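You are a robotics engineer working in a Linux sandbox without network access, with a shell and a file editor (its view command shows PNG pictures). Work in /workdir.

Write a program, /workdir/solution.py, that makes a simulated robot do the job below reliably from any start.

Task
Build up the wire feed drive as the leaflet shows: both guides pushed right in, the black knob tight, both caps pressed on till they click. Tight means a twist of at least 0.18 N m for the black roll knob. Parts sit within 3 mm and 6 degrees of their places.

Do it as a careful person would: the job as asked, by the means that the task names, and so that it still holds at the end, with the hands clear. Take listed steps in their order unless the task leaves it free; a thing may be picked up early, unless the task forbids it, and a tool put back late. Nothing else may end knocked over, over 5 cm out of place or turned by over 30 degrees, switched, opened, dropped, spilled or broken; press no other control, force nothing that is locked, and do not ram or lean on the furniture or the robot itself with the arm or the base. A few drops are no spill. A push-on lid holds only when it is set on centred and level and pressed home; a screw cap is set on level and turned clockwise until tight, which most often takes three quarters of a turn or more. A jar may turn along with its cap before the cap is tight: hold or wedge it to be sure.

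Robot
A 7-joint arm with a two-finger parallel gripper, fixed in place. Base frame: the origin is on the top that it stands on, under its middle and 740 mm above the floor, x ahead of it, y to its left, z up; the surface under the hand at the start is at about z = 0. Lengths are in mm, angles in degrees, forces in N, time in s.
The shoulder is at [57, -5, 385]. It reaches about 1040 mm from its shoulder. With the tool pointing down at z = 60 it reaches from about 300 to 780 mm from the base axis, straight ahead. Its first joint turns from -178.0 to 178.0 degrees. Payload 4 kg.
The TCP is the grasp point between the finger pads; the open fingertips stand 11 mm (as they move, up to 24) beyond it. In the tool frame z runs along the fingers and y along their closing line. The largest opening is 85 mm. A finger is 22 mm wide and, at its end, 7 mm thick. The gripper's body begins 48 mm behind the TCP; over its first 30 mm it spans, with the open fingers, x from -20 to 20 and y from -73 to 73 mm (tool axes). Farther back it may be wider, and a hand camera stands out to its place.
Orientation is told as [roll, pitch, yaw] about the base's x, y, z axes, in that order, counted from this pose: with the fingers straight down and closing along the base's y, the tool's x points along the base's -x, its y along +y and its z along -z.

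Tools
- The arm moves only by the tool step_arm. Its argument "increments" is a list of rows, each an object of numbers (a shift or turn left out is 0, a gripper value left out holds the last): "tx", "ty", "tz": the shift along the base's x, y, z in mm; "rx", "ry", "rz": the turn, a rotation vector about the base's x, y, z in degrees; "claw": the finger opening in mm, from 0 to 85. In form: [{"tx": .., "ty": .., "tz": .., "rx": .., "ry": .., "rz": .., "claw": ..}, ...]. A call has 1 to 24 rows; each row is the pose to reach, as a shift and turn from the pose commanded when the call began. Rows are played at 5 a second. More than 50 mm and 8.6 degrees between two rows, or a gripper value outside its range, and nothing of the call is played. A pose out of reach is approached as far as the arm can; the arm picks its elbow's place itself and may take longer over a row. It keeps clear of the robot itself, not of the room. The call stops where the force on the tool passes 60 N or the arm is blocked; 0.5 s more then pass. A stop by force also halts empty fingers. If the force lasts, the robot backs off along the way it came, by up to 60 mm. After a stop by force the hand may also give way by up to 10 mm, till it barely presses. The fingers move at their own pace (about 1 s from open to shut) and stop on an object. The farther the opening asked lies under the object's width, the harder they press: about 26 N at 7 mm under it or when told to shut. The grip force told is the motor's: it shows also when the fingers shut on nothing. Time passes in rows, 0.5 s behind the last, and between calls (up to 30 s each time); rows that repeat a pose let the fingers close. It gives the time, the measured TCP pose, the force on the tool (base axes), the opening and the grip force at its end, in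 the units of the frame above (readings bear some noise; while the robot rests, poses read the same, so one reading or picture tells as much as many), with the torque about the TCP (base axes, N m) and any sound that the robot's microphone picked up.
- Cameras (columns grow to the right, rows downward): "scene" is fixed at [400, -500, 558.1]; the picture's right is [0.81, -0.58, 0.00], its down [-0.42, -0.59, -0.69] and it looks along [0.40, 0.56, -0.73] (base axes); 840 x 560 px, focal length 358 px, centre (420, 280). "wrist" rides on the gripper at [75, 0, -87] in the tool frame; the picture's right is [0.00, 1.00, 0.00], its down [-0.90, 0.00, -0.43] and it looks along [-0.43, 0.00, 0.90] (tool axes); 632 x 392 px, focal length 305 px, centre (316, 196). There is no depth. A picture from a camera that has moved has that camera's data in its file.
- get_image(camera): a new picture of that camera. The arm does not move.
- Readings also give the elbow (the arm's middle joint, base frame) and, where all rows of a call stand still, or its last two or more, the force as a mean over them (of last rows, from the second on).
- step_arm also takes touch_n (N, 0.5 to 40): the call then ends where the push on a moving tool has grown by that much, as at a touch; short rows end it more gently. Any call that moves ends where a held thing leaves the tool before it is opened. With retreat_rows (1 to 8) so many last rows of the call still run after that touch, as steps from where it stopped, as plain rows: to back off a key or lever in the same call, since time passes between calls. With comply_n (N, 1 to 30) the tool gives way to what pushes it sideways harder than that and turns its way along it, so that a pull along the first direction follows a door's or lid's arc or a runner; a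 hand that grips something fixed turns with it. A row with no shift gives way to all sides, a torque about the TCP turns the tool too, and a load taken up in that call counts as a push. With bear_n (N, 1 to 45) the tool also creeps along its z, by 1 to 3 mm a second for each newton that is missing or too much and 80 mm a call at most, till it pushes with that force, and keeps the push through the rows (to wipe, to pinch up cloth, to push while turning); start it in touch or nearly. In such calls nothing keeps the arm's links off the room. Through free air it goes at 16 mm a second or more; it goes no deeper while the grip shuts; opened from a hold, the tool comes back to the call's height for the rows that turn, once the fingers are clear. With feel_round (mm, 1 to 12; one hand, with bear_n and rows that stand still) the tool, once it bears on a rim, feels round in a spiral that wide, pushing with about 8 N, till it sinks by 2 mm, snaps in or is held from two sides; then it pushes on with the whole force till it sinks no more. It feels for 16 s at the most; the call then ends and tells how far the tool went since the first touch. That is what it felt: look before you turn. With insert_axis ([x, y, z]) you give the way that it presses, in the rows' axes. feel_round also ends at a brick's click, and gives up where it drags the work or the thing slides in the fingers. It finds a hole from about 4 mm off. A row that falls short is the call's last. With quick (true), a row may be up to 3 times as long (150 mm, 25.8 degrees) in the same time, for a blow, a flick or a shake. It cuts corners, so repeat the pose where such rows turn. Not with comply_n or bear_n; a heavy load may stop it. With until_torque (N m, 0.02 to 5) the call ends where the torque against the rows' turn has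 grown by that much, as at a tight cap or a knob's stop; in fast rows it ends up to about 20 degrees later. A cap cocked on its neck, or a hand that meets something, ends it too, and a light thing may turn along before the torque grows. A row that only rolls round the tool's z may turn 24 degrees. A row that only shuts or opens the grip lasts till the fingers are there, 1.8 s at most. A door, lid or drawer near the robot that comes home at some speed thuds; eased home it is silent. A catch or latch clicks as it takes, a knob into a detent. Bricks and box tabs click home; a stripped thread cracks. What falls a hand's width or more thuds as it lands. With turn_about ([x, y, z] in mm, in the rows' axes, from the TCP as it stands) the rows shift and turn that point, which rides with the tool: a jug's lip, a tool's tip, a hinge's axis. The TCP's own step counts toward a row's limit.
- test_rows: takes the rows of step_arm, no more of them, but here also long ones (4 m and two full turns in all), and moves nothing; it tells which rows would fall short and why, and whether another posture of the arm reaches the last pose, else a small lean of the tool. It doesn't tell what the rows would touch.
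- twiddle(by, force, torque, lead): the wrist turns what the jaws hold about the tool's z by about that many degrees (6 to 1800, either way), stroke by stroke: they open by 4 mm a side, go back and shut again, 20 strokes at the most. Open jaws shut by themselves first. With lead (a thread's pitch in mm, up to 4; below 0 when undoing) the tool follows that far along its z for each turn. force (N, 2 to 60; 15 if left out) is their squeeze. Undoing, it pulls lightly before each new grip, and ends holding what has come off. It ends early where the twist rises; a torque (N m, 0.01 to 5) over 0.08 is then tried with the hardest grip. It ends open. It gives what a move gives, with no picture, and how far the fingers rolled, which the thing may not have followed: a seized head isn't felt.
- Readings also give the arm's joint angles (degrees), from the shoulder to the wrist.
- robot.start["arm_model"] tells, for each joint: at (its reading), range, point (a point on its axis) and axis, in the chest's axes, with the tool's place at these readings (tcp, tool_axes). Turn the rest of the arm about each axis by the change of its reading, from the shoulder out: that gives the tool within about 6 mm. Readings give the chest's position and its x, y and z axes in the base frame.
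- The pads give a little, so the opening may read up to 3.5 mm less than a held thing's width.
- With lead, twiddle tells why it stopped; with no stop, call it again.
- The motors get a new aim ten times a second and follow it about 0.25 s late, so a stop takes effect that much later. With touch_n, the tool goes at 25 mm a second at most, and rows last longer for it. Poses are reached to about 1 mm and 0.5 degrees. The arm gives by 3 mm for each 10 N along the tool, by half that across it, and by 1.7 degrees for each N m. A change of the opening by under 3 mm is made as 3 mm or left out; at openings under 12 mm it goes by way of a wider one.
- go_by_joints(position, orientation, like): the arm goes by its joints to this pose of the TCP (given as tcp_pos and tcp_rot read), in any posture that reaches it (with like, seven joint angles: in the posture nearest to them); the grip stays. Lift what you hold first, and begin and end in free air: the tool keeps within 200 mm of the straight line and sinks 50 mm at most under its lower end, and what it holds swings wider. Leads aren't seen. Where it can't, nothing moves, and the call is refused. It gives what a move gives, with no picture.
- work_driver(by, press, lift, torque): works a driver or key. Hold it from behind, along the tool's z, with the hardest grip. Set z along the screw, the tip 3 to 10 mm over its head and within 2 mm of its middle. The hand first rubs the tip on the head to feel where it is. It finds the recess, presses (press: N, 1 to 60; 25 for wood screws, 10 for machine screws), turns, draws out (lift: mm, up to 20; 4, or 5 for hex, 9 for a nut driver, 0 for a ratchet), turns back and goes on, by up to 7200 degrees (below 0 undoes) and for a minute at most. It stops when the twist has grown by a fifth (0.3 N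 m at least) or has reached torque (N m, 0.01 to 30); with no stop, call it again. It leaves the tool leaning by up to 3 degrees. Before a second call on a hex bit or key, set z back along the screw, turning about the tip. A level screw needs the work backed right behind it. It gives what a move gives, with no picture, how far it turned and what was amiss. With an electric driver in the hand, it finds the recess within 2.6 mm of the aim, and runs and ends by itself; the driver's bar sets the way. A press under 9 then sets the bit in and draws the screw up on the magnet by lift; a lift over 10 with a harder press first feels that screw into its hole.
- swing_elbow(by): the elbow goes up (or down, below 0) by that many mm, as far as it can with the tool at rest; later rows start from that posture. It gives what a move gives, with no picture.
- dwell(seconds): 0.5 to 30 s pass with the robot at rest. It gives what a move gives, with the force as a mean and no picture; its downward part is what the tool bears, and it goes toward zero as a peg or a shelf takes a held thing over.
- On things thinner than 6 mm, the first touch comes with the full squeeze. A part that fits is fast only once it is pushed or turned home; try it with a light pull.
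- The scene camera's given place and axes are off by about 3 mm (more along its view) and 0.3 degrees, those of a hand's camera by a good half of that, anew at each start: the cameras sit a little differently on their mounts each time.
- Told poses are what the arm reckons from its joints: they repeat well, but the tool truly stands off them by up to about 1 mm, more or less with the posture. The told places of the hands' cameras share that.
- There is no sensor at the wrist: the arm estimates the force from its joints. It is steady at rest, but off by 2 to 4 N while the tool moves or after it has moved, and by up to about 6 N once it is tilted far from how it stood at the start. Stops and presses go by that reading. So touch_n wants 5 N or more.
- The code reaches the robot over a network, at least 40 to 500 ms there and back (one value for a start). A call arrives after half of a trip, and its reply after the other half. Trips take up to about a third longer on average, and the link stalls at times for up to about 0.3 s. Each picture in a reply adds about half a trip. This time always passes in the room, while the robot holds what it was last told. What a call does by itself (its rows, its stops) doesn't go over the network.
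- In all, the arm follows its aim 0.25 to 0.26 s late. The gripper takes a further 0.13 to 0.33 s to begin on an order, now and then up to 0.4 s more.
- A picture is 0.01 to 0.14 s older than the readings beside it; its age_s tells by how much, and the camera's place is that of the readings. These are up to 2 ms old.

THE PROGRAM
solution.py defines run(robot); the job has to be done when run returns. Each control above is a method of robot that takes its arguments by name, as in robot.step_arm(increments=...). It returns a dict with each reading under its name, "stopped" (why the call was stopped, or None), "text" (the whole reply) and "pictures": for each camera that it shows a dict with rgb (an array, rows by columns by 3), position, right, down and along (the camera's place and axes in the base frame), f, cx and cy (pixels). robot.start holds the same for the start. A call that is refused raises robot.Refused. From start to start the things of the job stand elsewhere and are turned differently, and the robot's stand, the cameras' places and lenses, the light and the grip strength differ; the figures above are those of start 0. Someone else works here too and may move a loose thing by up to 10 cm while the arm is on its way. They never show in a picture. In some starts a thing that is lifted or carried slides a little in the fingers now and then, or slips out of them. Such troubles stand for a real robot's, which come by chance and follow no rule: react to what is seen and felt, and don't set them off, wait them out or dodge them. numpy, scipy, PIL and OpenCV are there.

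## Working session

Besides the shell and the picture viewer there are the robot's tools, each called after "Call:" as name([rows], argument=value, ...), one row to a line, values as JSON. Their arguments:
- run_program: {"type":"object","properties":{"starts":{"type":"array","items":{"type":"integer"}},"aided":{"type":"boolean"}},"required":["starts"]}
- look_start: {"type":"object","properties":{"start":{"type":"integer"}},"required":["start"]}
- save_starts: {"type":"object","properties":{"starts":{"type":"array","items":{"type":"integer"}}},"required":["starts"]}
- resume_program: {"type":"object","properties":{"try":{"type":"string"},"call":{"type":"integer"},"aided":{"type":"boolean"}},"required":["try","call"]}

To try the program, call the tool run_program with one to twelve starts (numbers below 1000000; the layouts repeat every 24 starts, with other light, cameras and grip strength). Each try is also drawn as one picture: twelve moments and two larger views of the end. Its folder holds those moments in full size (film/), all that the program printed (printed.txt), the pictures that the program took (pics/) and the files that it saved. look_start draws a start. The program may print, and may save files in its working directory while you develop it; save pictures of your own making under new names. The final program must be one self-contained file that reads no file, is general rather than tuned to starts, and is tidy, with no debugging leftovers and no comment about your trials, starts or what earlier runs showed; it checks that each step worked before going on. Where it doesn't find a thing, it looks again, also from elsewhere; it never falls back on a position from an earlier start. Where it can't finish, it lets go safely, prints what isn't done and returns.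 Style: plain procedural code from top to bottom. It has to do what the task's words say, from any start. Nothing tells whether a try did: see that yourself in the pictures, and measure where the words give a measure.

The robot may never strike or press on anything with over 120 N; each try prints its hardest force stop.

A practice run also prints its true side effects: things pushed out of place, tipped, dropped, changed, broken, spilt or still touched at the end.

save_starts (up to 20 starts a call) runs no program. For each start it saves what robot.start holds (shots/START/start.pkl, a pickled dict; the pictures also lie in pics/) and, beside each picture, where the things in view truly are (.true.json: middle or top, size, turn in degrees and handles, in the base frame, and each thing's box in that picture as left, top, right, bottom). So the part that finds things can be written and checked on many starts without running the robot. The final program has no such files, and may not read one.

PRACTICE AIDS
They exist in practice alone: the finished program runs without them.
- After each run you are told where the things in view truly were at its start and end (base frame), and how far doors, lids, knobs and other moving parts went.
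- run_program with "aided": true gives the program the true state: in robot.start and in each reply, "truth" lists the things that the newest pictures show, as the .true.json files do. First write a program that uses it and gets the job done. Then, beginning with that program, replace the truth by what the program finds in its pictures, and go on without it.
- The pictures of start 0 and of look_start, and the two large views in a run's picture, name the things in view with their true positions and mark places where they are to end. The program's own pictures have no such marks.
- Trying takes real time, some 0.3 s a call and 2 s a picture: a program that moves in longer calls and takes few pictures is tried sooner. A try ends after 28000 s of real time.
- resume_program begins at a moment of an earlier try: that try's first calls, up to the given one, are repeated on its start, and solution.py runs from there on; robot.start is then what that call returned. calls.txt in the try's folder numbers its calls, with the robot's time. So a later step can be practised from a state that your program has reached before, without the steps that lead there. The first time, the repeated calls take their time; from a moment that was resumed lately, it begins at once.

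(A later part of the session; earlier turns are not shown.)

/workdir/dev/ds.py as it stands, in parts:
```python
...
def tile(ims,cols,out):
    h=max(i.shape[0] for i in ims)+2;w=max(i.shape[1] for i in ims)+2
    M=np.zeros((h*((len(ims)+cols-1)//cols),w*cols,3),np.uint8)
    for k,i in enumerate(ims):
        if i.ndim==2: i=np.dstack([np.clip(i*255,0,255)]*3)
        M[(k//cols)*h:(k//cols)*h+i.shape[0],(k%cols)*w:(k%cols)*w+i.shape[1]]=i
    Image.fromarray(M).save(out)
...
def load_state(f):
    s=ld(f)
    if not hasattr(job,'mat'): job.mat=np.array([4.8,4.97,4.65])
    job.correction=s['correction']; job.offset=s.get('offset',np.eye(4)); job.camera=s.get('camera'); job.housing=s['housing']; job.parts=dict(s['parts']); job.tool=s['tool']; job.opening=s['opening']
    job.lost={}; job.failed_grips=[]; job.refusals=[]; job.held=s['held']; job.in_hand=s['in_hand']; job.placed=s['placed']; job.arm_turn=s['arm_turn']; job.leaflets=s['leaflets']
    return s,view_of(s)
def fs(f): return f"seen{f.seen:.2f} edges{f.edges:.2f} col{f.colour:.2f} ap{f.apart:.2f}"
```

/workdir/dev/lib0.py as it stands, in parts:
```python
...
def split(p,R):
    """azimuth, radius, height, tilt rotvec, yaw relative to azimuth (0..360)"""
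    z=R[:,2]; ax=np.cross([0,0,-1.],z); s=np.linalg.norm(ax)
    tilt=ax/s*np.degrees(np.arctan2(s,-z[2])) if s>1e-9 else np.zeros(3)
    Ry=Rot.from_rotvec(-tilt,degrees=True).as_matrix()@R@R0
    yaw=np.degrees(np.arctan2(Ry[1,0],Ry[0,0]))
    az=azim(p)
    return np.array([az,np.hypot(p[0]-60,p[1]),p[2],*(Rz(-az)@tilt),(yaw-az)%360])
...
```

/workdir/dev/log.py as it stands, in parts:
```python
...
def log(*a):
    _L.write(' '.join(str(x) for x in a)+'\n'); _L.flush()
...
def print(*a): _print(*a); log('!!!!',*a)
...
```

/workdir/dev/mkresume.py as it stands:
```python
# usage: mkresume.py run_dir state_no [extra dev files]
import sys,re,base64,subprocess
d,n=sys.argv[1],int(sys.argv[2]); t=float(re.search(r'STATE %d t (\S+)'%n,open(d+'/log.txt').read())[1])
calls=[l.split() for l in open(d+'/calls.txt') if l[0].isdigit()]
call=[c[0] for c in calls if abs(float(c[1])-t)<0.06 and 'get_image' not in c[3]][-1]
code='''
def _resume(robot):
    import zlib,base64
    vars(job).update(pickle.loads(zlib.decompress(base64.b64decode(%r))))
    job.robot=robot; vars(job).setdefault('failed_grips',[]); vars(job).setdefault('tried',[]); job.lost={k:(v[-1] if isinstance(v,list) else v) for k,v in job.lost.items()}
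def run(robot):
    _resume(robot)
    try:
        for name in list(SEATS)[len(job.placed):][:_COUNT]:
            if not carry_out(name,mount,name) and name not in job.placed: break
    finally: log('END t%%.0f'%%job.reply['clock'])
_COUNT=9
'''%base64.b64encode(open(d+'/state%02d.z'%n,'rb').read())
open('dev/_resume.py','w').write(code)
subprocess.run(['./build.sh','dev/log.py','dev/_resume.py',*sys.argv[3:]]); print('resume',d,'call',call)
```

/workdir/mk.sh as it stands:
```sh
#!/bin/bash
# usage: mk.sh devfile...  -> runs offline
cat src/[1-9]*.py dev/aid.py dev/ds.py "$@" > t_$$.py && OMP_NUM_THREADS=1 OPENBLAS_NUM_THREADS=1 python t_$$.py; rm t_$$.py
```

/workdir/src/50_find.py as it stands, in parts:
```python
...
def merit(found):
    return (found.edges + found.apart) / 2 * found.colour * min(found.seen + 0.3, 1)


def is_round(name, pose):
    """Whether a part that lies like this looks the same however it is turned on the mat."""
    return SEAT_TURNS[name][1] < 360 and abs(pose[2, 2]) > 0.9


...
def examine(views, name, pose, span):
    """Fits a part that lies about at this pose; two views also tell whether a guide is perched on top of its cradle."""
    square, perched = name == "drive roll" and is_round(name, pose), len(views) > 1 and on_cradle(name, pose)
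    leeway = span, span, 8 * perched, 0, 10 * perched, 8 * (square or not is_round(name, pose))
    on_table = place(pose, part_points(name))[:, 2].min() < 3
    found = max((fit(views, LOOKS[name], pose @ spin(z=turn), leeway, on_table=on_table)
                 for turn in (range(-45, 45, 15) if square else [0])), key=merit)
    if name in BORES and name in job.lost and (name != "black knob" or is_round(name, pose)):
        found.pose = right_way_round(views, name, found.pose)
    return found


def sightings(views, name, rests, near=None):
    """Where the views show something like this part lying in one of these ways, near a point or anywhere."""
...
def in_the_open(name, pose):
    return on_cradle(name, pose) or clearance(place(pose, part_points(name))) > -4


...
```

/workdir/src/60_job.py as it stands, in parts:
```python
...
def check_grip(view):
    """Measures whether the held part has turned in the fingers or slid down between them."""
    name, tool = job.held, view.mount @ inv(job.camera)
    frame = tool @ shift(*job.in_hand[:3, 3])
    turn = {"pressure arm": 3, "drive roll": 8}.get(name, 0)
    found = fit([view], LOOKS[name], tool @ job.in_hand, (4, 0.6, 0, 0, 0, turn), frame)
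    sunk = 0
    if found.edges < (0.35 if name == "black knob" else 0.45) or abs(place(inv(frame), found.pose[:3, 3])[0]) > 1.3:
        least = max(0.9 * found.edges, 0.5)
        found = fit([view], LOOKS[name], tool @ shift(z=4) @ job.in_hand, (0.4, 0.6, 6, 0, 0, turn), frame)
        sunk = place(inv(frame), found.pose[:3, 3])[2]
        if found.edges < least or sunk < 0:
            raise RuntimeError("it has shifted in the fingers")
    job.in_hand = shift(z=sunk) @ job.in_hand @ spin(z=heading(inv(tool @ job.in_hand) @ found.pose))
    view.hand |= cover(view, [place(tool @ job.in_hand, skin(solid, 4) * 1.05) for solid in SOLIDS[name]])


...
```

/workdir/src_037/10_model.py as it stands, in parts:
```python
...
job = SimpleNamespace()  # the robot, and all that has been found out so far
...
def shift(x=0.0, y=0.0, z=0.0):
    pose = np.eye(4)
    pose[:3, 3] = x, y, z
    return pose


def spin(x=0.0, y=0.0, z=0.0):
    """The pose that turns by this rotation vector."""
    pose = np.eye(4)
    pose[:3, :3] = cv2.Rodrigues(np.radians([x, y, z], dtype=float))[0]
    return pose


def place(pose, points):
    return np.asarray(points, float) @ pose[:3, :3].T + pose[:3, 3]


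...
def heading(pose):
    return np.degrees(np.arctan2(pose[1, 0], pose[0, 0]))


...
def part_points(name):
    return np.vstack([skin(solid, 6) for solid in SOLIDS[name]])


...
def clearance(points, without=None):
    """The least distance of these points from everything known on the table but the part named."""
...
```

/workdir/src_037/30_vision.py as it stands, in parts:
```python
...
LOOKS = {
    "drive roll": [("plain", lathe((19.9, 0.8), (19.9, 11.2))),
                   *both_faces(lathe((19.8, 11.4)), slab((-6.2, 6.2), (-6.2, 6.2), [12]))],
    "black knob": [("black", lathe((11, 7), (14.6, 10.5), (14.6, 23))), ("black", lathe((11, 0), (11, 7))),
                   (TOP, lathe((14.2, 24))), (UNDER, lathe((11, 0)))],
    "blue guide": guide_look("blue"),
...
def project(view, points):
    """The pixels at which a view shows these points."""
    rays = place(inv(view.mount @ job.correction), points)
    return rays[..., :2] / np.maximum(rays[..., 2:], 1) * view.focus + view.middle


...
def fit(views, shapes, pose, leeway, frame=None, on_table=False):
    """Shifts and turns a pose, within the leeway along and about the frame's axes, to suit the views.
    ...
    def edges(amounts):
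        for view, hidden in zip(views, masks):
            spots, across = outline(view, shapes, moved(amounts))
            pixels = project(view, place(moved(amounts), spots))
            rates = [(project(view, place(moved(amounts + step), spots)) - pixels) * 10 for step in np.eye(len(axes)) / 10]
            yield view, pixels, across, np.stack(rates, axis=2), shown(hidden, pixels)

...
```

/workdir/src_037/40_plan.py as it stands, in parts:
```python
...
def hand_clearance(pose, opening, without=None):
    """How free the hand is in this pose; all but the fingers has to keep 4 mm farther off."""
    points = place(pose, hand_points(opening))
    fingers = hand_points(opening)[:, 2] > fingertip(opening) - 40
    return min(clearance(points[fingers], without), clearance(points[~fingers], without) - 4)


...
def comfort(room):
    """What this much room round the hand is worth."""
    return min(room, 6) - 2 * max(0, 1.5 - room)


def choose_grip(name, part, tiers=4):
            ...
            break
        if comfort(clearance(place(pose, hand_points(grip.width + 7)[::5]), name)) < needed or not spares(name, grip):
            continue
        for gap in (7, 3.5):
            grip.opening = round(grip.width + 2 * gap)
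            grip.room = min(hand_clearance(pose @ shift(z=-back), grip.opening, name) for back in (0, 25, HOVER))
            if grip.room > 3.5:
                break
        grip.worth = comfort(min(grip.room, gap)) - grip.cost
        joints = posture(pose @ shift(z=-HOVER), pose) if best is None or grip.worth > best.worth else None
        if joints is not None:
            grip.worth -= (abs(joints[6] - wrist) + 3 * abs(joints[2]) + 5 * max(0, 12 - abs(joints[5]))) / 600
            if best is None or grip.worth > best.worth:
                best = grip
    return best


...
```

View /tmp/a.png

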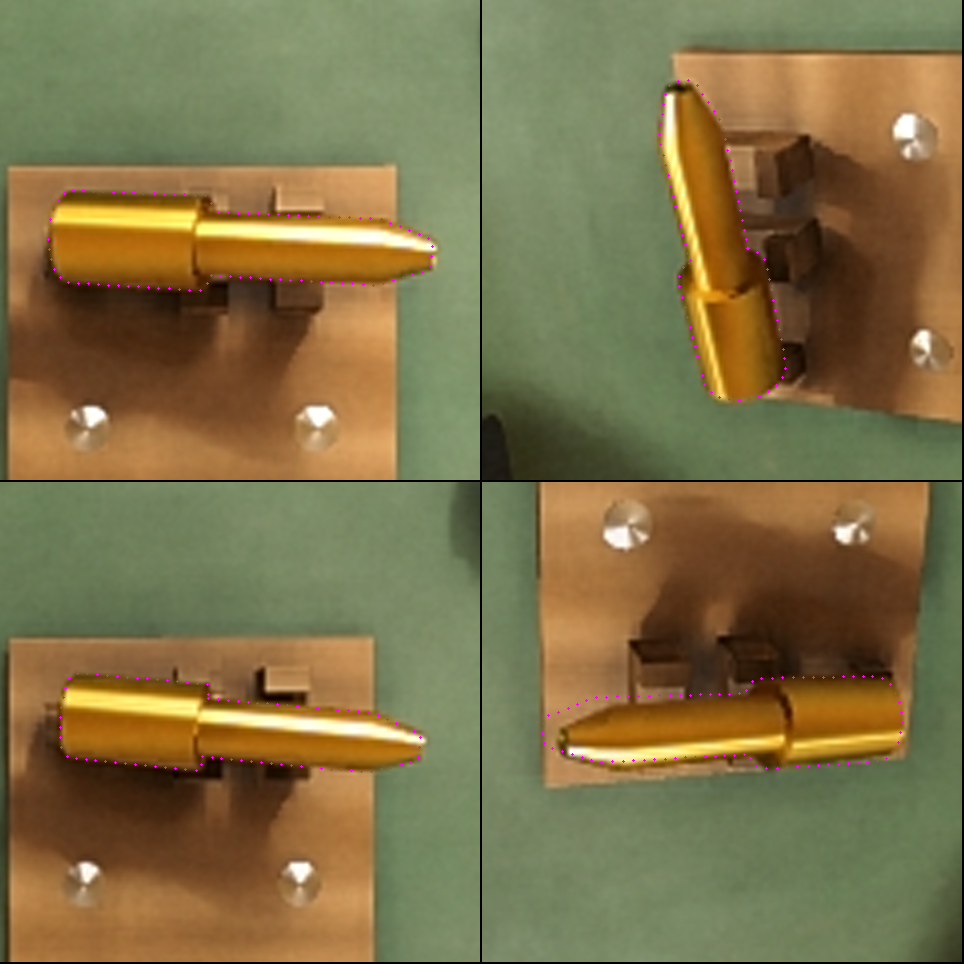

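```bash
cd /workdir; python - <<'E'
def sub(f,a,b):
    s=open(f).read(); assert s.count(a)==1,(f,a,s.count(a)); open(f,'w').write(s.replace(a,b))
sub('src/50_find.py','''    leeway = span, span, 8 * perched, 0, 10 * perched, 8 * (square or not is_round(name, pose))
    on_table = place(pose, part_points(name))[:, 2].min() < 3
    found = max((fit(views, LOOKS[name], pose @ spin(z=turn), leeway, on_table=on_table)
                 for turn in (range(-45, 45, 15) if square else [0])), key=merit)
''','''    leeway = span, span, 4 * perched, 0, 6 * perched, 8 * (square or not is_round(name, pose))
    on_table = place(pose, part_points(name))[:, 2].min() < 3
    guesses = [pose @ spin(z=turn) for turn in (range(-45, 45, 15) if square else [0])]
    guesses += [shift(z=5) @ pose @ spin(y=slope) for slope in (-18, -6, 6, 18) if perched]
    found = max((fit(views, LOOKS[name], guess, leeway, on_table=on_table) for guess in guesses), key=merit)
''')
E
cat > dev/t29.py <<'E'
n='brass guide'
import zlib
for grp in ((23,24),(31,32),(34,35),(53,54),(65,66)):
    vs=[load_state(f'runs/037_start67/p{k:03d}.pkl')[1] for k in grp]; job.lost={n:[0]}
    t=time.time()
    fits=sightings(vs,n,[np.eye(4)],place(job.housing,[210,-50,0]))
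    for f in sorted(fits,key=merit,reverse=True)[:2]:
        P=inv(job.housing)@f.pose
        print(grp,P[:3,3].round(1),'pitch%.1f yaw%.1f'%(np.degrees(np.arcsin(P[2,0])),heading(P)),fs(f),'merit%.2f'%merit(f),in_the_open(n,f.pose),'clear %.1f'%clearance(place(f.pose,part_points(n))),'%.1fs'%(time.time()-t))
E
./mk.sh dev/t29.py; python dev/mkresume.py runs/037_start67 5
```

```text
(23, 24) [204.4 -49.6  23.3] pitch16.0 yaw174.5 seen1.00 edges0.77 col0.89 ap1.00 merit0.78 True clear -1.6 0.6s
(31, 32) [204.  -49.7  21.7] pitch10.8 yaw174.5 seen1.00 edges0.67 col0.88 ap1.00 merit0.74 True clear -2.7 0.6s
(34, 35) [205.3 -49.9  21.4] pitch16.0 yaw173.8 seen1.00 edges0.63 col0.91 ap1.00 merit0.74 True clear -2.9 0.6s
(53, 54) [204.7 -49.7  22.7] pitch16.2 yaw174.1 seen1.00 edges0.63 col0.90 ap1.00 merit0.73 True clear -1.5 0.6s
(65, 66) [204.6 -49.7  23.1] pitch15.9 yaw174.1 seen1.00 edges0.73 col0.89 ap1.00 merit0.77 True clear -1.5 0.6s
1618 solution.py
resume runs/037_start67 call 138
```

Call:
resume_program(try="037_start67", call=138)

```text
start 67: the program ran to its end; ended at 1326 s after 291 calls; force stops 0; side effects: none; picture: runs/038_start67/film.png
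truly, at the start (base frame, mm): square-bored drive roll middle [39.0, 502.0, 6.0], turned -8.0 degrees; pressure arm middle [142.0, 501.0, 20.0], turned 101.0 degrees; pressure roller middle [195.0, 285.0, 6.0], turned -96.0 degrees; blue inlet guide middle [305.0, 213.0, 18.0], turned -180.0 degrees; brass outlet guide middle [245.0, 217.0, 18.0], turned 0.0 degrees; orange-knobbed tensioner middle [306.0, 692.0, 10.0], turned -58.0 degrees; black roll knob middle [103.0, 376.0, 12.0], turned -150.0 degrees; red pivot cap middle [198.0, 370.0, 8.0], turned 85.0 degrees; yellow axle cap middle [135.0, 317.0, 8.0], turned -65.0 degrees; feed drive leaflet middle [486.0, 343.0, 133.0], turned -80.0 degrees; light switch rocker middle [635.0, 500.0, 453.0], turned to 7.0 degrees (shut -7.0, open 7.0); red tray middle [250.0, 30.0, 12.0], turned -90.0 degrees
truly, at the end (base frame, mm): square-bored drive roll middle [275.0, 420.0, 78.0], turned 90.0 degrees; pressure arm middle [320.0, 412.0, 82.0], turned -90.0 degrees; pressure roller middle [311.0, 421.0, 78.0], turned -96.0 degrees; blue inlet guide middle [295.0, 466.0, 78.0], turned -124.0 degrees; brass outlet guide middle [295.0, 374.0, 78.0], turned 0.0 degrees; orange-knobbed tensioner middle [316.0, 348.0, 94.0], turned -90.0 degrees; black roll knob middle [274.0, 420.0, 96.0], turned -91.0 degrees; red pivot cap middle [327.0, 475.0, 95.0], turned 70.0 degrees; yellow axle cap middle [311.0, 420.0, 93.0], turned -79.0 degrees; feed drive leaflet middle [486.0, 343.0, 133.0], turned -80.0 degrees; red tray middle [250.0, 30.0, 12.0], turned -90.0 degrees; cream swirl ring middle [155.0, -10.0, 8.0], turned -90.0 degrees
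truly, parts that move: light switch rocker turns from -7 (shut) to 7 (open) degrees: 7 at the start, 7 to 7 on the way, 7 at the end
pressure arm: it has shifted in the fingers
tensioner: it slipped out of the fingers
```

```bash
cd /workdir; grep -v "swing \[" runs/038_start67/log.txt | cut -c1-220 | head -150
```

```text
STATE 1 t 578.4
MOUNT brass guide t578 cpu1
SEARCH brass guide t578 cpu1
  look p001 t588.6 H[204.9, 10.2, 102.2] F[1.0, -0.2, 1.8] w85.2  
  look p002 t594.8 H[198.6, 17.0, 99.8] F[0.2, -0.5, 0.5] w85.2  
  look p003 t611.3 H[5.0, -30.8, 160.7] F[0.8, 1.1, 0.0] w85.2  
  look p004 t615.3 H[-39.7, -5.8, 154.3] F[1.4, 0.6, 1.0] w85.2  
  look p005 t631.7 H[210.2, -20.8, 159.1] F[1.2, -0.3, 0.7] w85.2  
  sightings brass guide 1 [([204.2, -49.4, 18.2], 0, 'seen1.00 edges0.70 col0.94 ap1.00')] 
  look p006 t634.2 H[219.7, -21.5, 117.0] F[0.8, 0.0, 2.2] w85.2  
  look p007 t648.3 H[182.2, -45.9, 113.4] F[0.6, 1.1, 0.8] w85.2  
  sightings brass guide 2 [([204.7, -49.6, 22.5], 16, 'seen1.00 edges0.65 col0.92 ap1.00')] 
  FOUND brass guide [219.8, -51.2, 18.2] slant16 p007
TAKE brass guide 0.2 t648 cpu4
  grip tier=1 turn180 w15 tilt1 room4.2 open29 at [204.7, -49.6, 22.5] slant16
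  look p008 t660.0 H[217.7, -51.4, 92.8] F[0.2, 2.0, 0.6] w29.5  
  examine brass guide seen1.00 edges0.80 col0.94 ap1.00 moved [-0.2 -0. ] 1 
    move {'touch_n': 8} to [217.3, -50.8, 38.0] t664.9 H[217.3, -51.4, 38.6] F[1.4, 1.9, 1.9] w29.5  
SEARCH brass guide t670 cpu5
  look p009 t680.7 H[205.0, 10.7, 103.1] F[1.3, 0.0, 1.6] w84.7  
  look p010 t686.9 H[198.2, 16.7, 99.9] F[0.9, 0.4, 1.2] w84.7  
  look p011 t703.4 H[4.7, -31.4, 160.3] F[0.1, 1.0, 0.0] w84.7  
  look p012 t707.4 H[-39.3, -5.8, 154.7] F[1.3, -0.1, 0.7] w84.7  
  look p013 t724.6 H[205.1, -20.1, 158.8] F[0.4, 0.6, -0.1] w84.7  
  sightings brass guide 1 [([204.3, -49.8, 18.2], 0, 'seen1.00 edges0.72 col0.95 ap1.00')] 
  look p014 t727.1 H[220.0, -21.8, 116.5] F[0.8, 0.5, 1.2] w84.7  
  look p015 t741.2 H[182.0, -46.1, 113.7] F[1.0, 0.8, -0.8] w84.7  
  sightings brass guide 2 [([204.1, -49.7, 22.0], 9, 'seen1.00 edges0.70 col0.90 ap1.00')] 
  FOUND brass guide [219.5, -51.2, 19.4] slant9 p015
TAKE brass guide 0.2 t741 cpu8
  grip tier=1 turn180 w15 tilt1 room4.0 open29 at [204.1, -49.7, 22.0] slant9
  look p016 t752.0 H[212.6, -50.0, 93.4] F[1.1, 1.2, 1.4] w28.8  
  examine brass guide seen1.00 edges0.66 col0.90 ap1.00 moved [-0.2 -0.2] -0 
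    move {'touch_n': 8} to [212.9, -50.3, 38.6] t756.9 H[212.8, -49.9, 38.6] F[1.4, 0.9, 1.4] w28.8  
SEARCH brass guide t762 cpu9
  look p017 t772.7 H[204.9, 10.7, 102.3] F[0.7, 0.1, 0.7] w85.2  
  look p018 t778.8 H[197.8, 16.9, 99.8] F[0.8, 0.5, 1.3] w85.2  
  look p019 t795.4 H[4.9, -31.1, 160.6] F[0.5, -0.1, -0.4] w85.2  
  look p020 t799.4 H[-40.4, -5.7, 154.3] F[1.7, 1.3, 1.1] w85.2  
  look p021 t815.8 H[204.0, -19.6, 158.7] F[1.7, -0.3, 1.5] w85.2  
  sightings brass guide 1 [([204.3, -49.5, 18.2], 0, 'seen1.00 edges0.71 col0.95 ap1.00')] 
  look p022 t818.3 H[220.8, -21.3, 116.2] F[0.8, 0.5, 1.2] w85.2  
  look p023 t832.4 H[181.5, -46.1, 113.5] F[0.3, 2.3, 0.6] w85.2  
  sightings brass guide 2 [([204.9, -49.8, 21.7], 15, 'seen1.00 edges0.67 col0.93 ap1.00')] 
  look p024 t846.7 H[204.2, -19.4, 198.7] F[1.9, 1.8, 0.4] w85.2  
  sightings brass guide 1 [([204.2, -49.8, 18.2], 0, 'seen1.00 edges0.80 col0.92 ap1.00')] 
  look p025 t849.5 H[220.2, -22.1, 116.6] F[2.2, 0.3, 1.0] w85.2  
  look p026 t863.6 H[181.7, -46.2, 113.4] F[0.6, 1.3, 0.9] w85.2  
  sightings brass guide 2 [([205.2, -50.0, 21.0], 14, 'seen1.00 edges0.64 col0.92 ap1.00')] 
  FOUND brass guide [220.1, -51.4, 17.7] slant15 p026
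TAKE brass guide 0.2 t864 cpu14
  grip tier=1 turn180 w15 tilt1 room6.1 open29 at [204.9, -49.8, 21.7] slant15
  look p027 t874.6 H[224.1, -51.3, 90.4] F[1.7, 1.1, 0.7] w29.5  
  examine brass guide seen1.00 edges0.78 col0.95 ap1.00 moved [-0.1 -0.3] 0 
    move {'touch_n': 8} to [224.6, -51.2, 35.5] t879.4 H[224.8, -50.6, 35.2] F[1.1, 0.8, 1.5] w29.5  
SET_DOWN t883 cpu15
    move {'touch_n': 6} to [115.5, -226.5, 20.8] t890.1 H[115.1, -226.4, 26.6] F[0.3, 1.3, 0.9] w14.9  stopped in row 12: TOUCH; the commanded pose now lies on the row's lin
TAKE brass guide 0.5 t894 cpu15
  grip tier=0 turn180 w15 tilt0 room25.5 open29 at [100.0, -225.0, 7.7] slant0
  look p028 t897.6 H[113.7, -226.6, 80.8] F[-0.2, -0.1, -0.8] w28.3  
  examine brass guide seen1.00 edges0.83 col0.96 ap1.00 moved [0.6 0.4] 1 
    move {'touch_n': 8} to [113.3, -226.4, 26.2] t902.6 H[113.8, -226.5, 26.0] F[1.3, 1.3, 0.8] w28.3  
PUT_IN_BORE brass guide t906 cpu16
  look p029 t913.9 H[108.2, -0.0, 131.2] F[-0.1, 1.4, 1.3] w14.9  
  INHAND brass guide seen0.69 edges0.81 col0.85 ap1.00 [-0.01 -0.06  0.  ] [ 0. -0.  0.] 
  bearings 2 seen0.37 edges0.97 col0.99 ap1.00 [0.05 0.21 0.99] turn 0.00
    move {'touch_n': 8} to [108.5, 0.0, 96.3] t917.8 H[108.5, -0.3, 96.3] F[-0.3, 0.5, 0.3] w14.9  
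    move {'touch_n': 7} to [90.5, 0.2, 96.3] t920.5 H[94.9, -0.1, 96.4] F[0.0, 1.6, -0.8] w14.9  stopped in row 9: TOUCH; the commanded pose now lies on the row's line
    move {} to [90.4, -0.1, 96.4] t922.1 H[94.8, -0.2, 96.6] F[0.2, -5.7, 2.1] w14.9  
    move {} to [85.9, 0.0, 97.5] t923.8 H[92.6, -0.2, 96.7] F[0.9, -8.0, 0.6] w14.9  
    move {} to [81.4, 0.4, 97.9] t925.5 H[88.1, -0.4, 96.5] F[0.1, -7.8, 1.2] w14.9  
    move {} to [76.9, 0.6, 98.6] t927.2 H[84.3, -0.2, 96.8] F[0.4, -7.7, -0.2] w14.9  
    move {} to [72.4, 0.8, 98.7] t928.9 H[80.2, 0.2, 96.8] F[0.6, -7.4, 0.0] w14.9  
    move {} to [67.9, 0.9, 98.8] t930.5 H[75.2, 0.2, 96.4] F[0.1, -6.9, 0.5] w14.9  
    move {} to [63.4, 0.8, 99.3] t932.2 H[70.2, -0.2, 96.6] F[0.8, -6.7, -0.5] w14.9  
    move {} to [58.9, 1.1, 99.3] t933.8 H[66.7, 0.1, 96.5] F[1.4, -6.6, 0.9] w14.9  
    move {} to [54.4, 1.5, 100.0] t935.5 H[66.4, 0.1, 96.6] F[1.0, -13.8, 1.5] w14.9  
  look p030 t940.0 H[68.2, 0.1, 151.6] F[0.3, 1.7, 0.6] w18.7  
  bearings 2 seen0.40 edges0.97 col0.99 ap0.88 [-0.36  0.2   0.78] turn 0.00
  SIGHTED brass guide seen1.00 edges0.40 col0.84 ap0.84 proud 0.0 yaw 0.0 
PUSH_GUIDE brass guide 0.0 t940 cpu16
    move {'touch_n': 8} to [94.0, -0.0, 97.2] t946.6 H[94.1, -0.2, 97.0] F[-0.2, 0.9, 0.7] w0.0  
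    move {'touch_n': 6} to [85.0, -0.0, 97.2] t948.5 H[87.1, -0.4, 97.3] F[0.7, -2.6, 1.2] w0.0  
    move {} to [80.5, -0.0, 97.2] t950.2 H[86.9, -0.3, 97.2] F[0.1, -9.7, 4.1] w0.0  
    move {} to [76.0, -0.3, 98.4] t951.9 H[86.8, -0.4, 97.2] F[2.1, -15.0, 3.4] w0.0  
    move {} to [71.5, 0.3, 99.3] t953.5 H[86.7, -0.3, 97.3] F[1.7, -21.3, 3.8] w0.0  
    move {} to [67.4, 0.6, 100.4] t955.2 H[86.7, -0.4, 97.3] F[1.4, -26.8, 4.3] w0.0  
  look p031 t959.1 H[92.7, -0.4, 152.7] F[0.3, 1.4, 1.3] w0.0  
  bearings 2 seen0.39 edges0.97 col0.97 ap0.93 [-0.07  0.11  0.68] turn 0.00
  SIGHTED brass guide seen1.00 edges0.41 col0.84 ap0.81 proud -0.2 yaw 0.0 
STATE 2 t 959.1
MOUNT pressure arm t959 cpu17
TAKE pressure arm 0.5 t959 cpu17
  grip tier=0 turn105 w22 tilt0 room37.4 open36 at [-16.7, -146.5, 0.2] slant0
  look p032 t969.3 H[-16.9, -146.8, 91.0] F[1.5, 1.7, 0.7] w36.0  
  examine pressure arm seen1.00 edges0.65 col0.79 ap1.00 moved [0.2 0.2] 0 
    move {'touch_n': 8} to [-16.9, -146.8, 36.3] t974.4 H[-17.3, -146.6, 36.1] F[0.0, 0.9, 0.8] w36.0  
PUT_ON_PIN pressure arm t978 cpu17
  look p033 t993.2 H[-55.1, 31.9, 144.3] F[-0.5, 1.8, 0.1] w21.1  
  INHAND pressure arm seen0.70 edges0.45 col0.99 ap0.09 [ 0.19  0.08 -0.  ] [0.  0.  0.1] 
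  INHAND pressure arm seen0.71 edges0.48 col0.99 ap0.09 [-0.76 -0.01 -2.73] [-0.  -0.   0.2] 
!!!! pressure arm: it has shifted in the fingers
STATE 3 t 993.2
MOUNT pressure arm t993 cpu19
SET_DOWN t996 cpu19
    move {'touch_n': 6} to [-20.1, -119.7, 31.1] t1010.3 H[-20.4, -118.8, 36.3] F[0.3, 0.5, 1.1] w21.1  stopped in row 13: TOUCH; the commanded pose now lies on the row's lin
SEARCH pressure arm t1014 cpu19
  look p034 t1021.2 H[-20.8, -150.0, 158.4] F[-1.2, 0.0, -0.2] w85.2  
  sightings pressure arm 1 [([-21.1, -118.8, 0.0], 0, 'seen1.00 edges0.80 col0.99 ap1.00'), ([-20.0, -118.6, 25.7], 173, 'seen1.00 edges0.65 col0.86 ap0.93'), ([-152.2, -118.5, 25.7], 173, 'seen1.00 edges0.45 col0.85 ap0
  look p035 t1027.7 H[-89.8, -149.1, 103.1] F[-0.7, 0.5, 0.1] w85.2  
  look p036 t1032.1 H[-138.6, -137.8, 93.9] F[0.1, 0.6, -0.2] w85.2  
  sightings pressure arm 2 [([-20.8, -119.0, 0.2], 0, 'seen1.00 edges0.71 col0.90 ap0.99'), ([-26.5, -118.7, 0.2], 0, 'seen1.00 edges0.45 col0.83 ap0.87'), ([-5.0, -118.9, 0.2], 0, 'seen1.00 edges0.39 col0.83 ap0.84')] 
  FOUND pressure arm [-89.7, -118.8, 5.2] slant0 p036
TAKE pressure arm 0.2 t1032 cpu46
  grip tier=0 turn75 w22 tilt0 room7.1 open36 at [-20.8, -119.0, 0.2] slant0
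  look p037 t1064.6 H[-20.6, -118.8, 91.9] F[-0.3, 3.2, 0.2] w36.0  
  examine pressure arm seen1.00 edges0.61 col0.80 ap1.00 moved [-0.5  0.1] 0 
    move {'touch_n': 8} to [-20.3, -119.1, 36.3] t1069.6 H[-20.1, -119.3, 36.1] F[-1.0, 1.5, 1.2] w36.0  
PUT_ON_PIN pressure arm t1073 cpu47
  look p038 t1089.7 H[-55.5, 32.3, 145.2] F[-0.8, 1.6, 0.4] w21.1  
  INHAND pressure arm seen0.80 edges0.71 col0.99 ap0.23 [-0.03  0.11  0.  ] [ 0.  -0.  -0.1] 
  bearings 2 seen1.00 edges0.95 col1.00 ap0.89 [-0.1   0.4  -0.01] turn 0.00
    move {'touch_n': 8} to [-54.9, 32.2, 133.4] t1093.6 H[-55.4, 31.9, 133.3] F[-1.4, 1.8, -0.9] w21.1  
    move {'touch_n': 8} to [-54.7, 32.4, 95.9] t1097.8 H[-55.1, 32.0, 98.3] F[-1.8, -0.4, 4.6] w21.1  
  look p039 t1101.6 H[-54.5, 32.1, 151.4] F[-0.2, 2.0, -0.4] w25.9  
  bearings 2 seen1.00 edges0.95 col0.99 ap0.89 [-0.24  0.03 -0.11] turn 0.00
  bearings 7 seen1.00 edges0.76 col0.99 ap0.26 [-0.  0.  0.] turn 0.34
  SIGHTED pressure arm seen1.00 edges0.79 col0.99 ap0.26 proud 0.3 yaw 0.1 
STATE 4 t 1101.6
MOUNT red cap t1102 cpu49
TAKE red cap 0.5 t1102 cpu49
  grip tier=0 turn105 w22 tilt0 room8.4 open36 at [50.7, -96.3, 0.3] slant0
  look p040 t1110.8 H[50.4, -95.9, 81.2] F[0.5, 1.3, 1.3] w36.0  
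  examine red cap seen1.00 edges0.76 col0.96 ap1.00 moved [-0.2 -0.3] 0 
    move {'touch_n': 8} to [50.5, -96.7, 26.4] t1115.7 H[50.8, -96.8, 26.6] F[-0.3, 1.1, 1.2] w36.0  
PUT_ON_PIN red cap t1119 cpu49
  look p041 t1125.4 H[-55.3, 31.8, 150.1] F[-0.9, 1.8, 1.1] w21.6  
  INHAND red cap seen0.83 edges0.84 col0.99 ap1.00 [0.64 0.06 0.  ] [-0.  0.  0.] 
  bearings 2 seen1.00 edges0.94 col1.00 ap0.93 [ 0.29 -0.05  0.35] turn 0.00
  bearings 7 seen0.96 edges0.79 col0.99 ap0.27 [0. 0. 0.] turn 0.33
    move {'touch_n': 8} to [-55.0, 31.8, 124.3] t1129.2 H[-55.1, 31.4, 124.6] F[-0.5, 1.7, 0.7] w21.6  
    move {'touch_n': 8} to [-55.0, 32.1, 110.8] t1131.5 H[-55.3, 32.6, 113.6] F[-1.4, 0.2, 6.4] w21.6  
  look p042 t1135.2 H[-55.3, 31.9, 166.3] F[-0.2, 2.5, 0.8] w26.4  
  bearings 2 seen1.00 edges0.94 col1.00 ap0.91 [-0.18 -0.17 -0.11] turn 0.00
  bearings 7 seen1.00 edges0.64 col0.89 ap0.34 [-0.  0.  0.] turn 0.35
  SIGHTED red cap seen1.00 edges0.76 col0.99 ap1.00 proud 2.1 yaw 0.0 
PRESS_CAP red cap 2.1 t1135 cpu50
    move {'touch_n': 6} to [-55.0, 32.0, 124.7] t1142.0 H[-55.3, 31.9, 127.6] F[-0.6, 1.2, 1.5] w0.0  stopped in row 8: TOUCH; the commanded pose now lies on the row's line
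    move {} to [-55.3, 31.9, 123.1] t1143.7 H[-55.5, 32.0, 127.4] F[-1.8, -0.9, 8.3] w0.0  
    move {} to [-54.4, 31.4, 118.6] t1145.3 H[-55.5, 31.9, 127.2] F[-2.7, -2.6, 16.4] w0.0  
```

View /workdir/runs/038_start67/film.png

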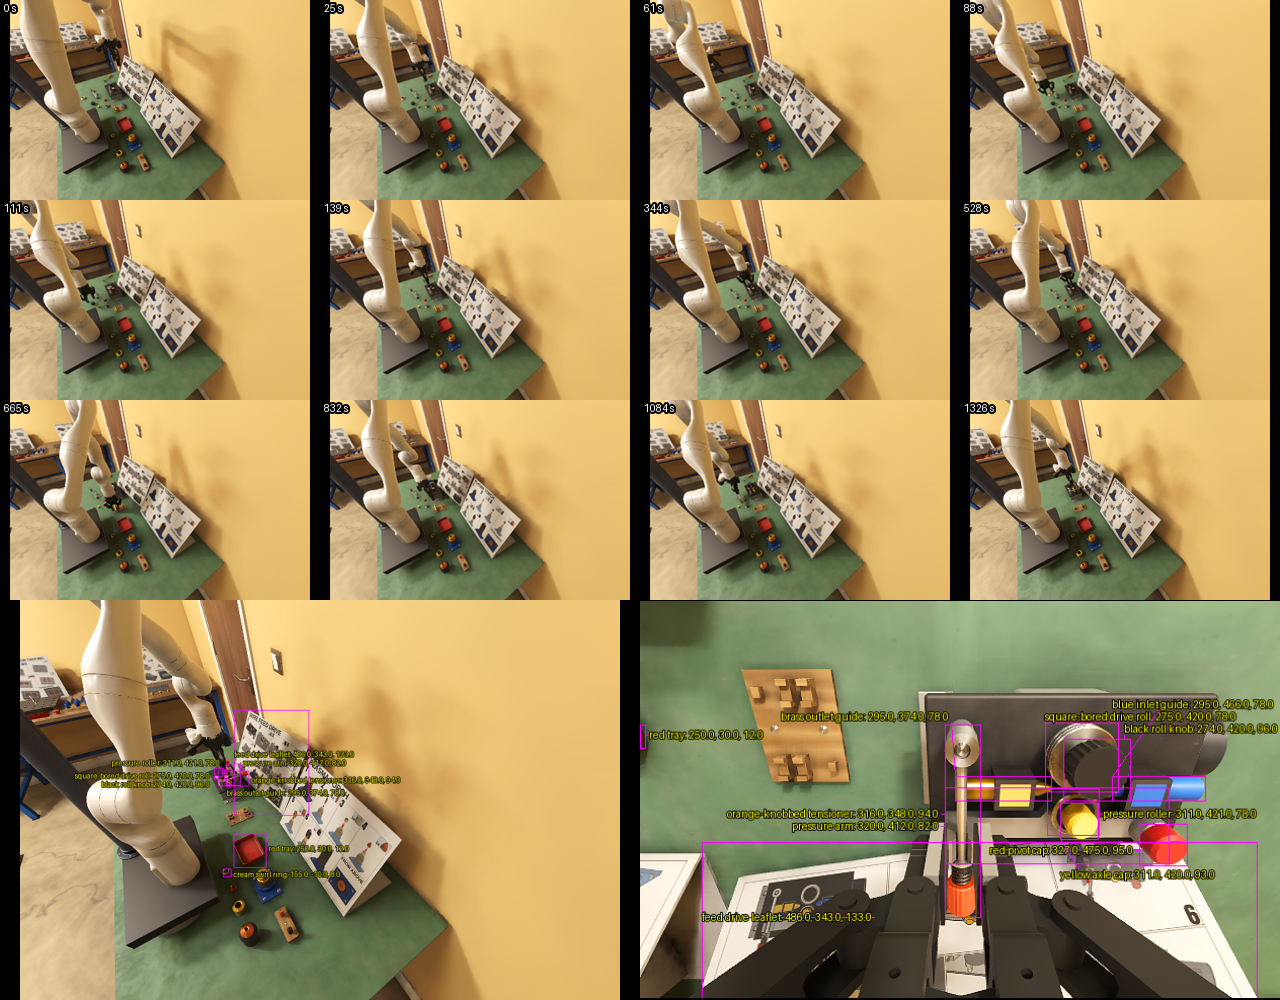

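```bash
cd /workdir; python - <<'E'
import re,glob,collections
D=collections.defaultdict(list)
for f in sorted(glob.glob('runs/0[23]*/log.txt')):
    if int(f[5:8])<25: continue
    L=open(f).read().split('\n')
    for i,l in enumerate(L):
        m=re.match(r'\s+INHAND (.*?) seen(\S+) edges(\S+) col(\S+) ap\S+ \[(.*?)\]',l)
        if m and 'INHAND' not in L[i-1]:
            D[m.group(1)].append(float(m.group(3)))
            if 'INHAND' in L[i+1]: print(f[5:16],l[8:110],'|',L[i+1][-75:],'|',L[i+2][:50])
for k,v in D.items(): print(k,len(v),sorted(v)[:12])
E
```

```text
028_start58  yellow cap seen0.83 edges0.82 col0.92 ap0.99 [-1.34 -0.34  0.  ] [-0.  0. -0.] TRUE [-1.5, 15.8, 130. |  [-0.  0. -0.] TRUE [-1.5, 15.8, 130.9] tool[-0.3, 1.2, 17.7] yaw-101 tilt0 | !!!! yellow cap: it has shifted in the fingers
032_start62  drive roll seen0.80 edges0.57 col0.99 ap0.13 [2.2  0.13 0.  ] [ 0.   0.  -3.6] TRUE [0.5, -20.9, 113. | .   0.  -4.3] TRUE [0.5, -20.9, 113.8] tool[-0.9, -0.5, 20.5] yaw95 tilt180 |   bearings 2 seen0.70 edges0.94 col1.00 ap1.00 [ 0
036_start49  pressure roller seen0.93 edges0.41 col0.99 ap0.00 [-1.09 -0.37  0.  ] [ 0. -0. -0.] TRUE [-0.1, 12.9, | ] [ 0. -0. -0.] TRUE [-0.1, 12.9, 120.0] tool[5.6, 0.1, 16.3] yaw-10 tilt19 | !!!! pressure roller: it has shifted in the finger
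037_start70  pressure roller seen0.84 edges0.83 col1.00 ap0.34 [1.62 0.08 0.  ] [ 0. -0.  0.]  | roller seen0.85 edges0.87 col1.00 ap0.36 [ 0.54 -0.   -2.4 ] [ 0. -0.  0.]  |   bearings 2 seen1.00 edges0.92 col1.00 ap0.93 [-0
037_start71  drive roll seen0.79 edges0.58 col0.99 ap0.13 [1.57 0.37 0.  ] [0.  0.  5.4]  | oll seen0.81 edges0.82 col1.00 ap0.13 [ 0.13  0.13 -1.67] [ 0.  -0.   5.3]  |   bearings 2 seen0.77 edges0.94 col1.00 ap1.00 [ 0
037_start72  red cap seen0.79 edges0.56 col0.98 ap1.00 [ 1.97 -0.04  0.  ] [-0.  0. -0.]  | ed cap seen0.83 edges0.75 col1.00 ap1.00 [-0.32 -0.25 -1.22] [-0.  0. -0.]  |   bearings 2 seen1.00 edges0.79 col1.00 ap0.90 [ 0
037_start73  brass guide seen0.76 edges0.45 col0.75 ap1.00 [-0.12 -0.51  0.  ] [-0. -0.  0.]  |  guide seen0.77 edges0.59 col0.76 ap1.00 [-0.72 -0.43 -2.58] [-0. -0.  0.]  |   bearings 2 seen0.36 edges0.95 col0.97 ap1.00 [ 0
038_start67  pressure arm seen0.70 edges0.45 col0.99 ap0.09 [ 0.19  0.08 -0.  ] [0.  0.  0.1]  | arm seen0.71 edges0.48 col0.99 ap0.09 [-0.76 -0.01 -2.73] [-0.  -0.   0.2]  | !!!! pressure arm: it has shifted in the fingers
drive roll 55 [0.57, 0.58, 0.69, 0.71, 0.72, 0.73, 0.74, 0.74, 0.74, 0.75, 0.75, 0.75]
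black knob 49 [0.42, 0.47, 0.49, 0.5, 0.51, 0.51, 0.51, 0.51, 0.52, 0.52, 0.54, 0.56]
blue guide 47 [0.66, 0.68, 0.68, 0.7, 0.7, 0.72, 0.72, 0.73, 0.73, 0.73, 0.74, 0.74]
brass guide 46 [0.45, 0.51, 0.55, 0.62, 0.63, 0.63, 0.64, 0.66, 0.66, 0.67, 0.68, 0.68]
pressure arm 50 [0.45, 0.49, 0.53, 0.56, 0.58, 0.58, 0.61, 0.61, 0.61, 0.63, 0.63, 0.64]
red cap 62 [0.56, 0.7, 0.71, 0.72, 0.73, 0.75, 0.75, 0.77, 0.77, 0.77, 0.78, 0.78]
pressure roller 44 [0.41, 0.73, 0.76, 0.76, 0.78, 0.78, 0.79, 0.79, 0.8, 0.8, 0.8, 0.8]
yellow cap 48 [0.65, 0.65, 0.73, 0.74, 0.74, 0.75, 0.75, 0.76, 0.77, 0.78, 0.78, 0.78]
tensioner 41 [0.47, 0.49, 0.53, 0.55, 0.55, 0.58, 0.6, 0.61, 0.62, 0.64, 0.66, 0.67]
```

```bash
cd /workdir; python - <<'E'
def sub(f,a,b):
    s=open(f).read(); assert s.count(a)==1,(f,a,s.count(a)); open(f,'w').write(s.replace(a,b))
sub('src/60_job.py','''    sunk = 0
    if found.edges < (0.35 if name == "black knob" else 0.45) or abs(place(inv(frame), found.pose[:3, 3])[0]) > 1.3:
''','''    sunk, faint = 0, name in ("black knob", "pressure arm", "tensioner")
    if found.edges < (0.35 if faint else 0.45) or abs(place(inv(frame), found.pose[:3, 3])[0]) > 1.3:
''')
sub('src/40_plan.py','''        grip.worth = comfort(min(grip.room, gap)) - grip.cost
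''','''        grip.worth = comfort(min(grip.room, gap, 3 * hand_clearance(pose, grip.width, name) + 1.5)) - grip.cost
''')
E
cat dev/t26.py | head -30; cat dev/t18.py | head -50
```

```text
d='runs/031_start62'
rec,v=load_state(d+'/p490.pkl'); job.failed_grips=[]; job.tried=[]; job.lost={'yellow cap':0}
job.reply={'joint angles':[3,45,0,128,2,6,130]}
s=pickle.load(open('shots/14/start.pkl','rb')) if os.path.exists('shots/14/start.pkl') else None
job.arm_model,job.chest=s['arm_model'],s['chest position']
n='yellow cap'
f=unclaimed(n,sightings([v],n,[np.eye(4)]+TIPPED[n],place(job.housing,[23,-66,0])))
for x in f[:4]:
    t=time.time(); g=choose_grip(n,x.pose)
    print(place(inv(job.housing),middle_of(n,x.pose)).round(1),'%.2f'%merit(x),'tier',g.tier,'w',g.width,'play',g.play,'room%.1f'%g.room,'tilt%.0f'%slant(x.pose@g.pose@DOWN),'turn',wrap(heading(inv(job.housing)@x.pose@g.pose)).round(),'%.1fs'%(time.time()-t))
for i in range(int(os.environ['K']),24,2):
    layout(i); out=[]; t0=time.time()
    for n in SEATS:
        if n not in job.parts: continue
        try:
            fake_mount(n)
            if len(TRACE)>1 or TRACE[0][2]<2.5: out.append(f'{n}{TRACE}')
        except RuntimeError as e:
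            out.append(f'FAIL {n}: {e} {TRACE}'); job.held=None; job.parts[n]=seat_of(n); move(shift(z=100)@job.tool)
    print(i,'%.0fs'%(time.time()-t0),*out,flush=True)
```

```bash
cd /workdir; grep -v "swing \[\|move {" runs/037_start77/log.txt | awk '/MOUNT tensioner/{f=1} f' | cut -c1-200 | head -60; grep -v "swing \[\|move {" runs/037_start78/log.txt | awk '/MOUNT tensioner/{f=1} f' | cut -c1-200 | head -20
```

```text
MOUNT tensioner t720 cpu50
STRAIGHTEN_ARM t720 cpu50
TAKE tensioner 0.5 t720 cpu50
  grip tier=0 turn0 w6 tilt0 room113.0 open20 at [-295.1, -76.7, -0.2] slant0
  look p046 t726.5 H[-271.5, -58.4, 83.8] F[-0.8, -0.5, 0.3] w20.0  
  examine tensioner seen1.00 edges0.67 col0.84 ap0.97 moved [-0.9 -0.7] 0 
!!!! tensioner: it slipped out of the fingers
STATE 11 t 733.7
MOUNT tensioner t734 cpu51
STRAIGHTEN_ARM t734 cpu51
SEARCH tensioner t734 cpu51
  look p047 t744.9 H[-295.7, -107.7, 158.6] F[-1.9, -0.7, -1.0] w85.1  
  sightings tensioner 1 [([-316.3, -53.6, 10.0], 90, 'seen1.00 edges0.68 col0.90 ap1.00'), ([-310.6, -60.3, 0.0], 0, 'seen1.00 edges0.56 col0.91 ap0.99')] 
  look p048 t747.0 H[-229.1, -27.0, 109.1] F[-0.8, -0.1, 1.0] w85.1  
  look p049 t754.8 H[-246.2, 28.1, 109.4] F[-0.8, -0.3, 0.5] w85.1  
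  sightings tensioner 2 [([-316.7, -53.5, 9.8], 90, 'seen0.92 edges0.53 col0.84 ap0.93'), ([-310.4, -61.3, -0.2], 0, 'seen0.83 edges0.43 col0.84 ap0.94')] 
  FOUND tensioner [-229.3, 2.6, 9.8] slant90 p049
TAKE tensioner 0.2 t755 cpu52
  grip tier=1 turn270 w18 tilt55 room92.7 open32 at [-316.7, -53.5, 9.8] slant90
  look p050 t773.5 H[-268.2, -115.3, 57.3] F[-1.9, 0.0, 0.9] w32.4  
  examine tensioner seen1.00 edges0.50 col0.84 ap0.98 moved [-0.  0.] 0 
SET_DOWN t781 cpu53
TAKE tensioner 0.5 t800 cpu54
  grip tier=0 turn0 w6 tilt0 room63.6 open20 at [-220.0, -120.0, -0.2] slant0
  look p051 t807.3 H[-190.4, -115.5, 84.3] F[-0.8, -0.4, -0.4] w19.6  
  examine tensioner seen1.00 edges0.64 col0.81 ap0.96 moved [-0.1 -0.1] 0 
PUT_ON_PIN tensioner t814 cpu55
  look p052 t823.6 H[72.5, -2.4, 150.0] F[-1.5, 0.9, -0.6] w6.0  
  INHAND tensioner seen0.68 edges0.67 col0.91 ap0.10 [-0.    0.19  0.  ] [-0.  0. -0.] 
  bearings 2 seen1.00 edges0.94 col1.00 ap0.90 [-0.12  0.24 -0.16] turn -0.00
  bearings 7 seen0.70 edges0.47 col0.72 ap0.51 [ 0. -0.  0.] turn 0.74
  look p053 t832.0 H[72.2, -1.9, 165.6] F[-0.9, -1.0, -0.7] w10.8  
  bearings 2 seen1.00 edges0.94 col0.99 ap0.89 [ 0.16  0.02 -0.13] turn -0.00
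  bearings 7 seen0.84 edges0.60 col0.79 ap0.38 [-0. -0.  0.] turn 0.49
  SIGHTED tensioner seen0.90 edges0.70 col0.92 ap0.04 proud 0.7 yaw 0.6 
!!!! The wire feed drive is built up.
END t836 cpu56
MOUNT tensioner t791 cpu59
STRAIGHTEN_ARM t791 cpu59
TAKE tensioner 0.5 t791 cpu59
  grip tier=0 turn0 w6 tilt0 room132.9 open20 at [-135.4, -265.2, 0.2] slant0
  look p054 t799.6 H[-107.7, -254.4, 84.0] F[1.0, -0.8, -1.3] w19.9  
  examine tensioner seen1.00 edges0.62 col0.81 ap0.97 moved [-0.5 -0. ] -0 
PUT_ON_PIN tensioner t807 cpu60
  look p055 t815.4 H[71.8, -1.7, 151.6] F[0.1, -0.4, -2.7] w6.1  
  INHAND tensioner seen0.66 edges0.47 col0.91 ap0.08 [-0.39  0.23  0.  ] [-0.  0.  0.] 
  bearings 2 seen1.00 edges0.82 col0.99 ap0.91 [ 0.37 -0.33 -0.48] turn -0.00
  bearings 7 seen0.70 edges0.45 col0.71 ap0.30 [0. 0. 0.] turn 0.82
  look p056 t824.4 H[72.1, -2.4, 166.6] F[-0.1, 0.5, -0.2] w10.7  
  bearings 2 seen1.00 edges0.84 col0.99 ap0.88 [-0.12  0.47  0.15] turn -0.00
  bearings 7 seen0.83 edges0.49 col0.78 ap0.27 [0. 0. 0.] turn 0.62
  SIGHTED tensioner seen0.91 edges0.64 col0.93 ap0.04 proud -0.4 yaw -0.5 
!!!! The wire feed drive is built up.
END t828 cpu61
```

```bash
cd /workdir; cat > dev/t30.py <<'E'
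ims=[]
for k in (46,51,50):
    s,v=load_state(f'runs/037_start77/p{k:03d}.pkl'); P=job.parts['tensioner']
    for x in (15,90):
        c=project(v,place(P,[x,0,10])); z=5; h=55
        ims.append(cv2.warpAffine(v.rgb,np.array([[z,0,(h-c[0])*z],[0,z,(h-c[1])*z]],float),(2*h*z,2*h*z),flags=cv2.INTER_CUBIC))
tile([ims[i] for i in (0,2,4,1,3,5)],3,'/tmp/a.png')
E
./mk.sh dev/t30.py
```

```text
(no output)
```

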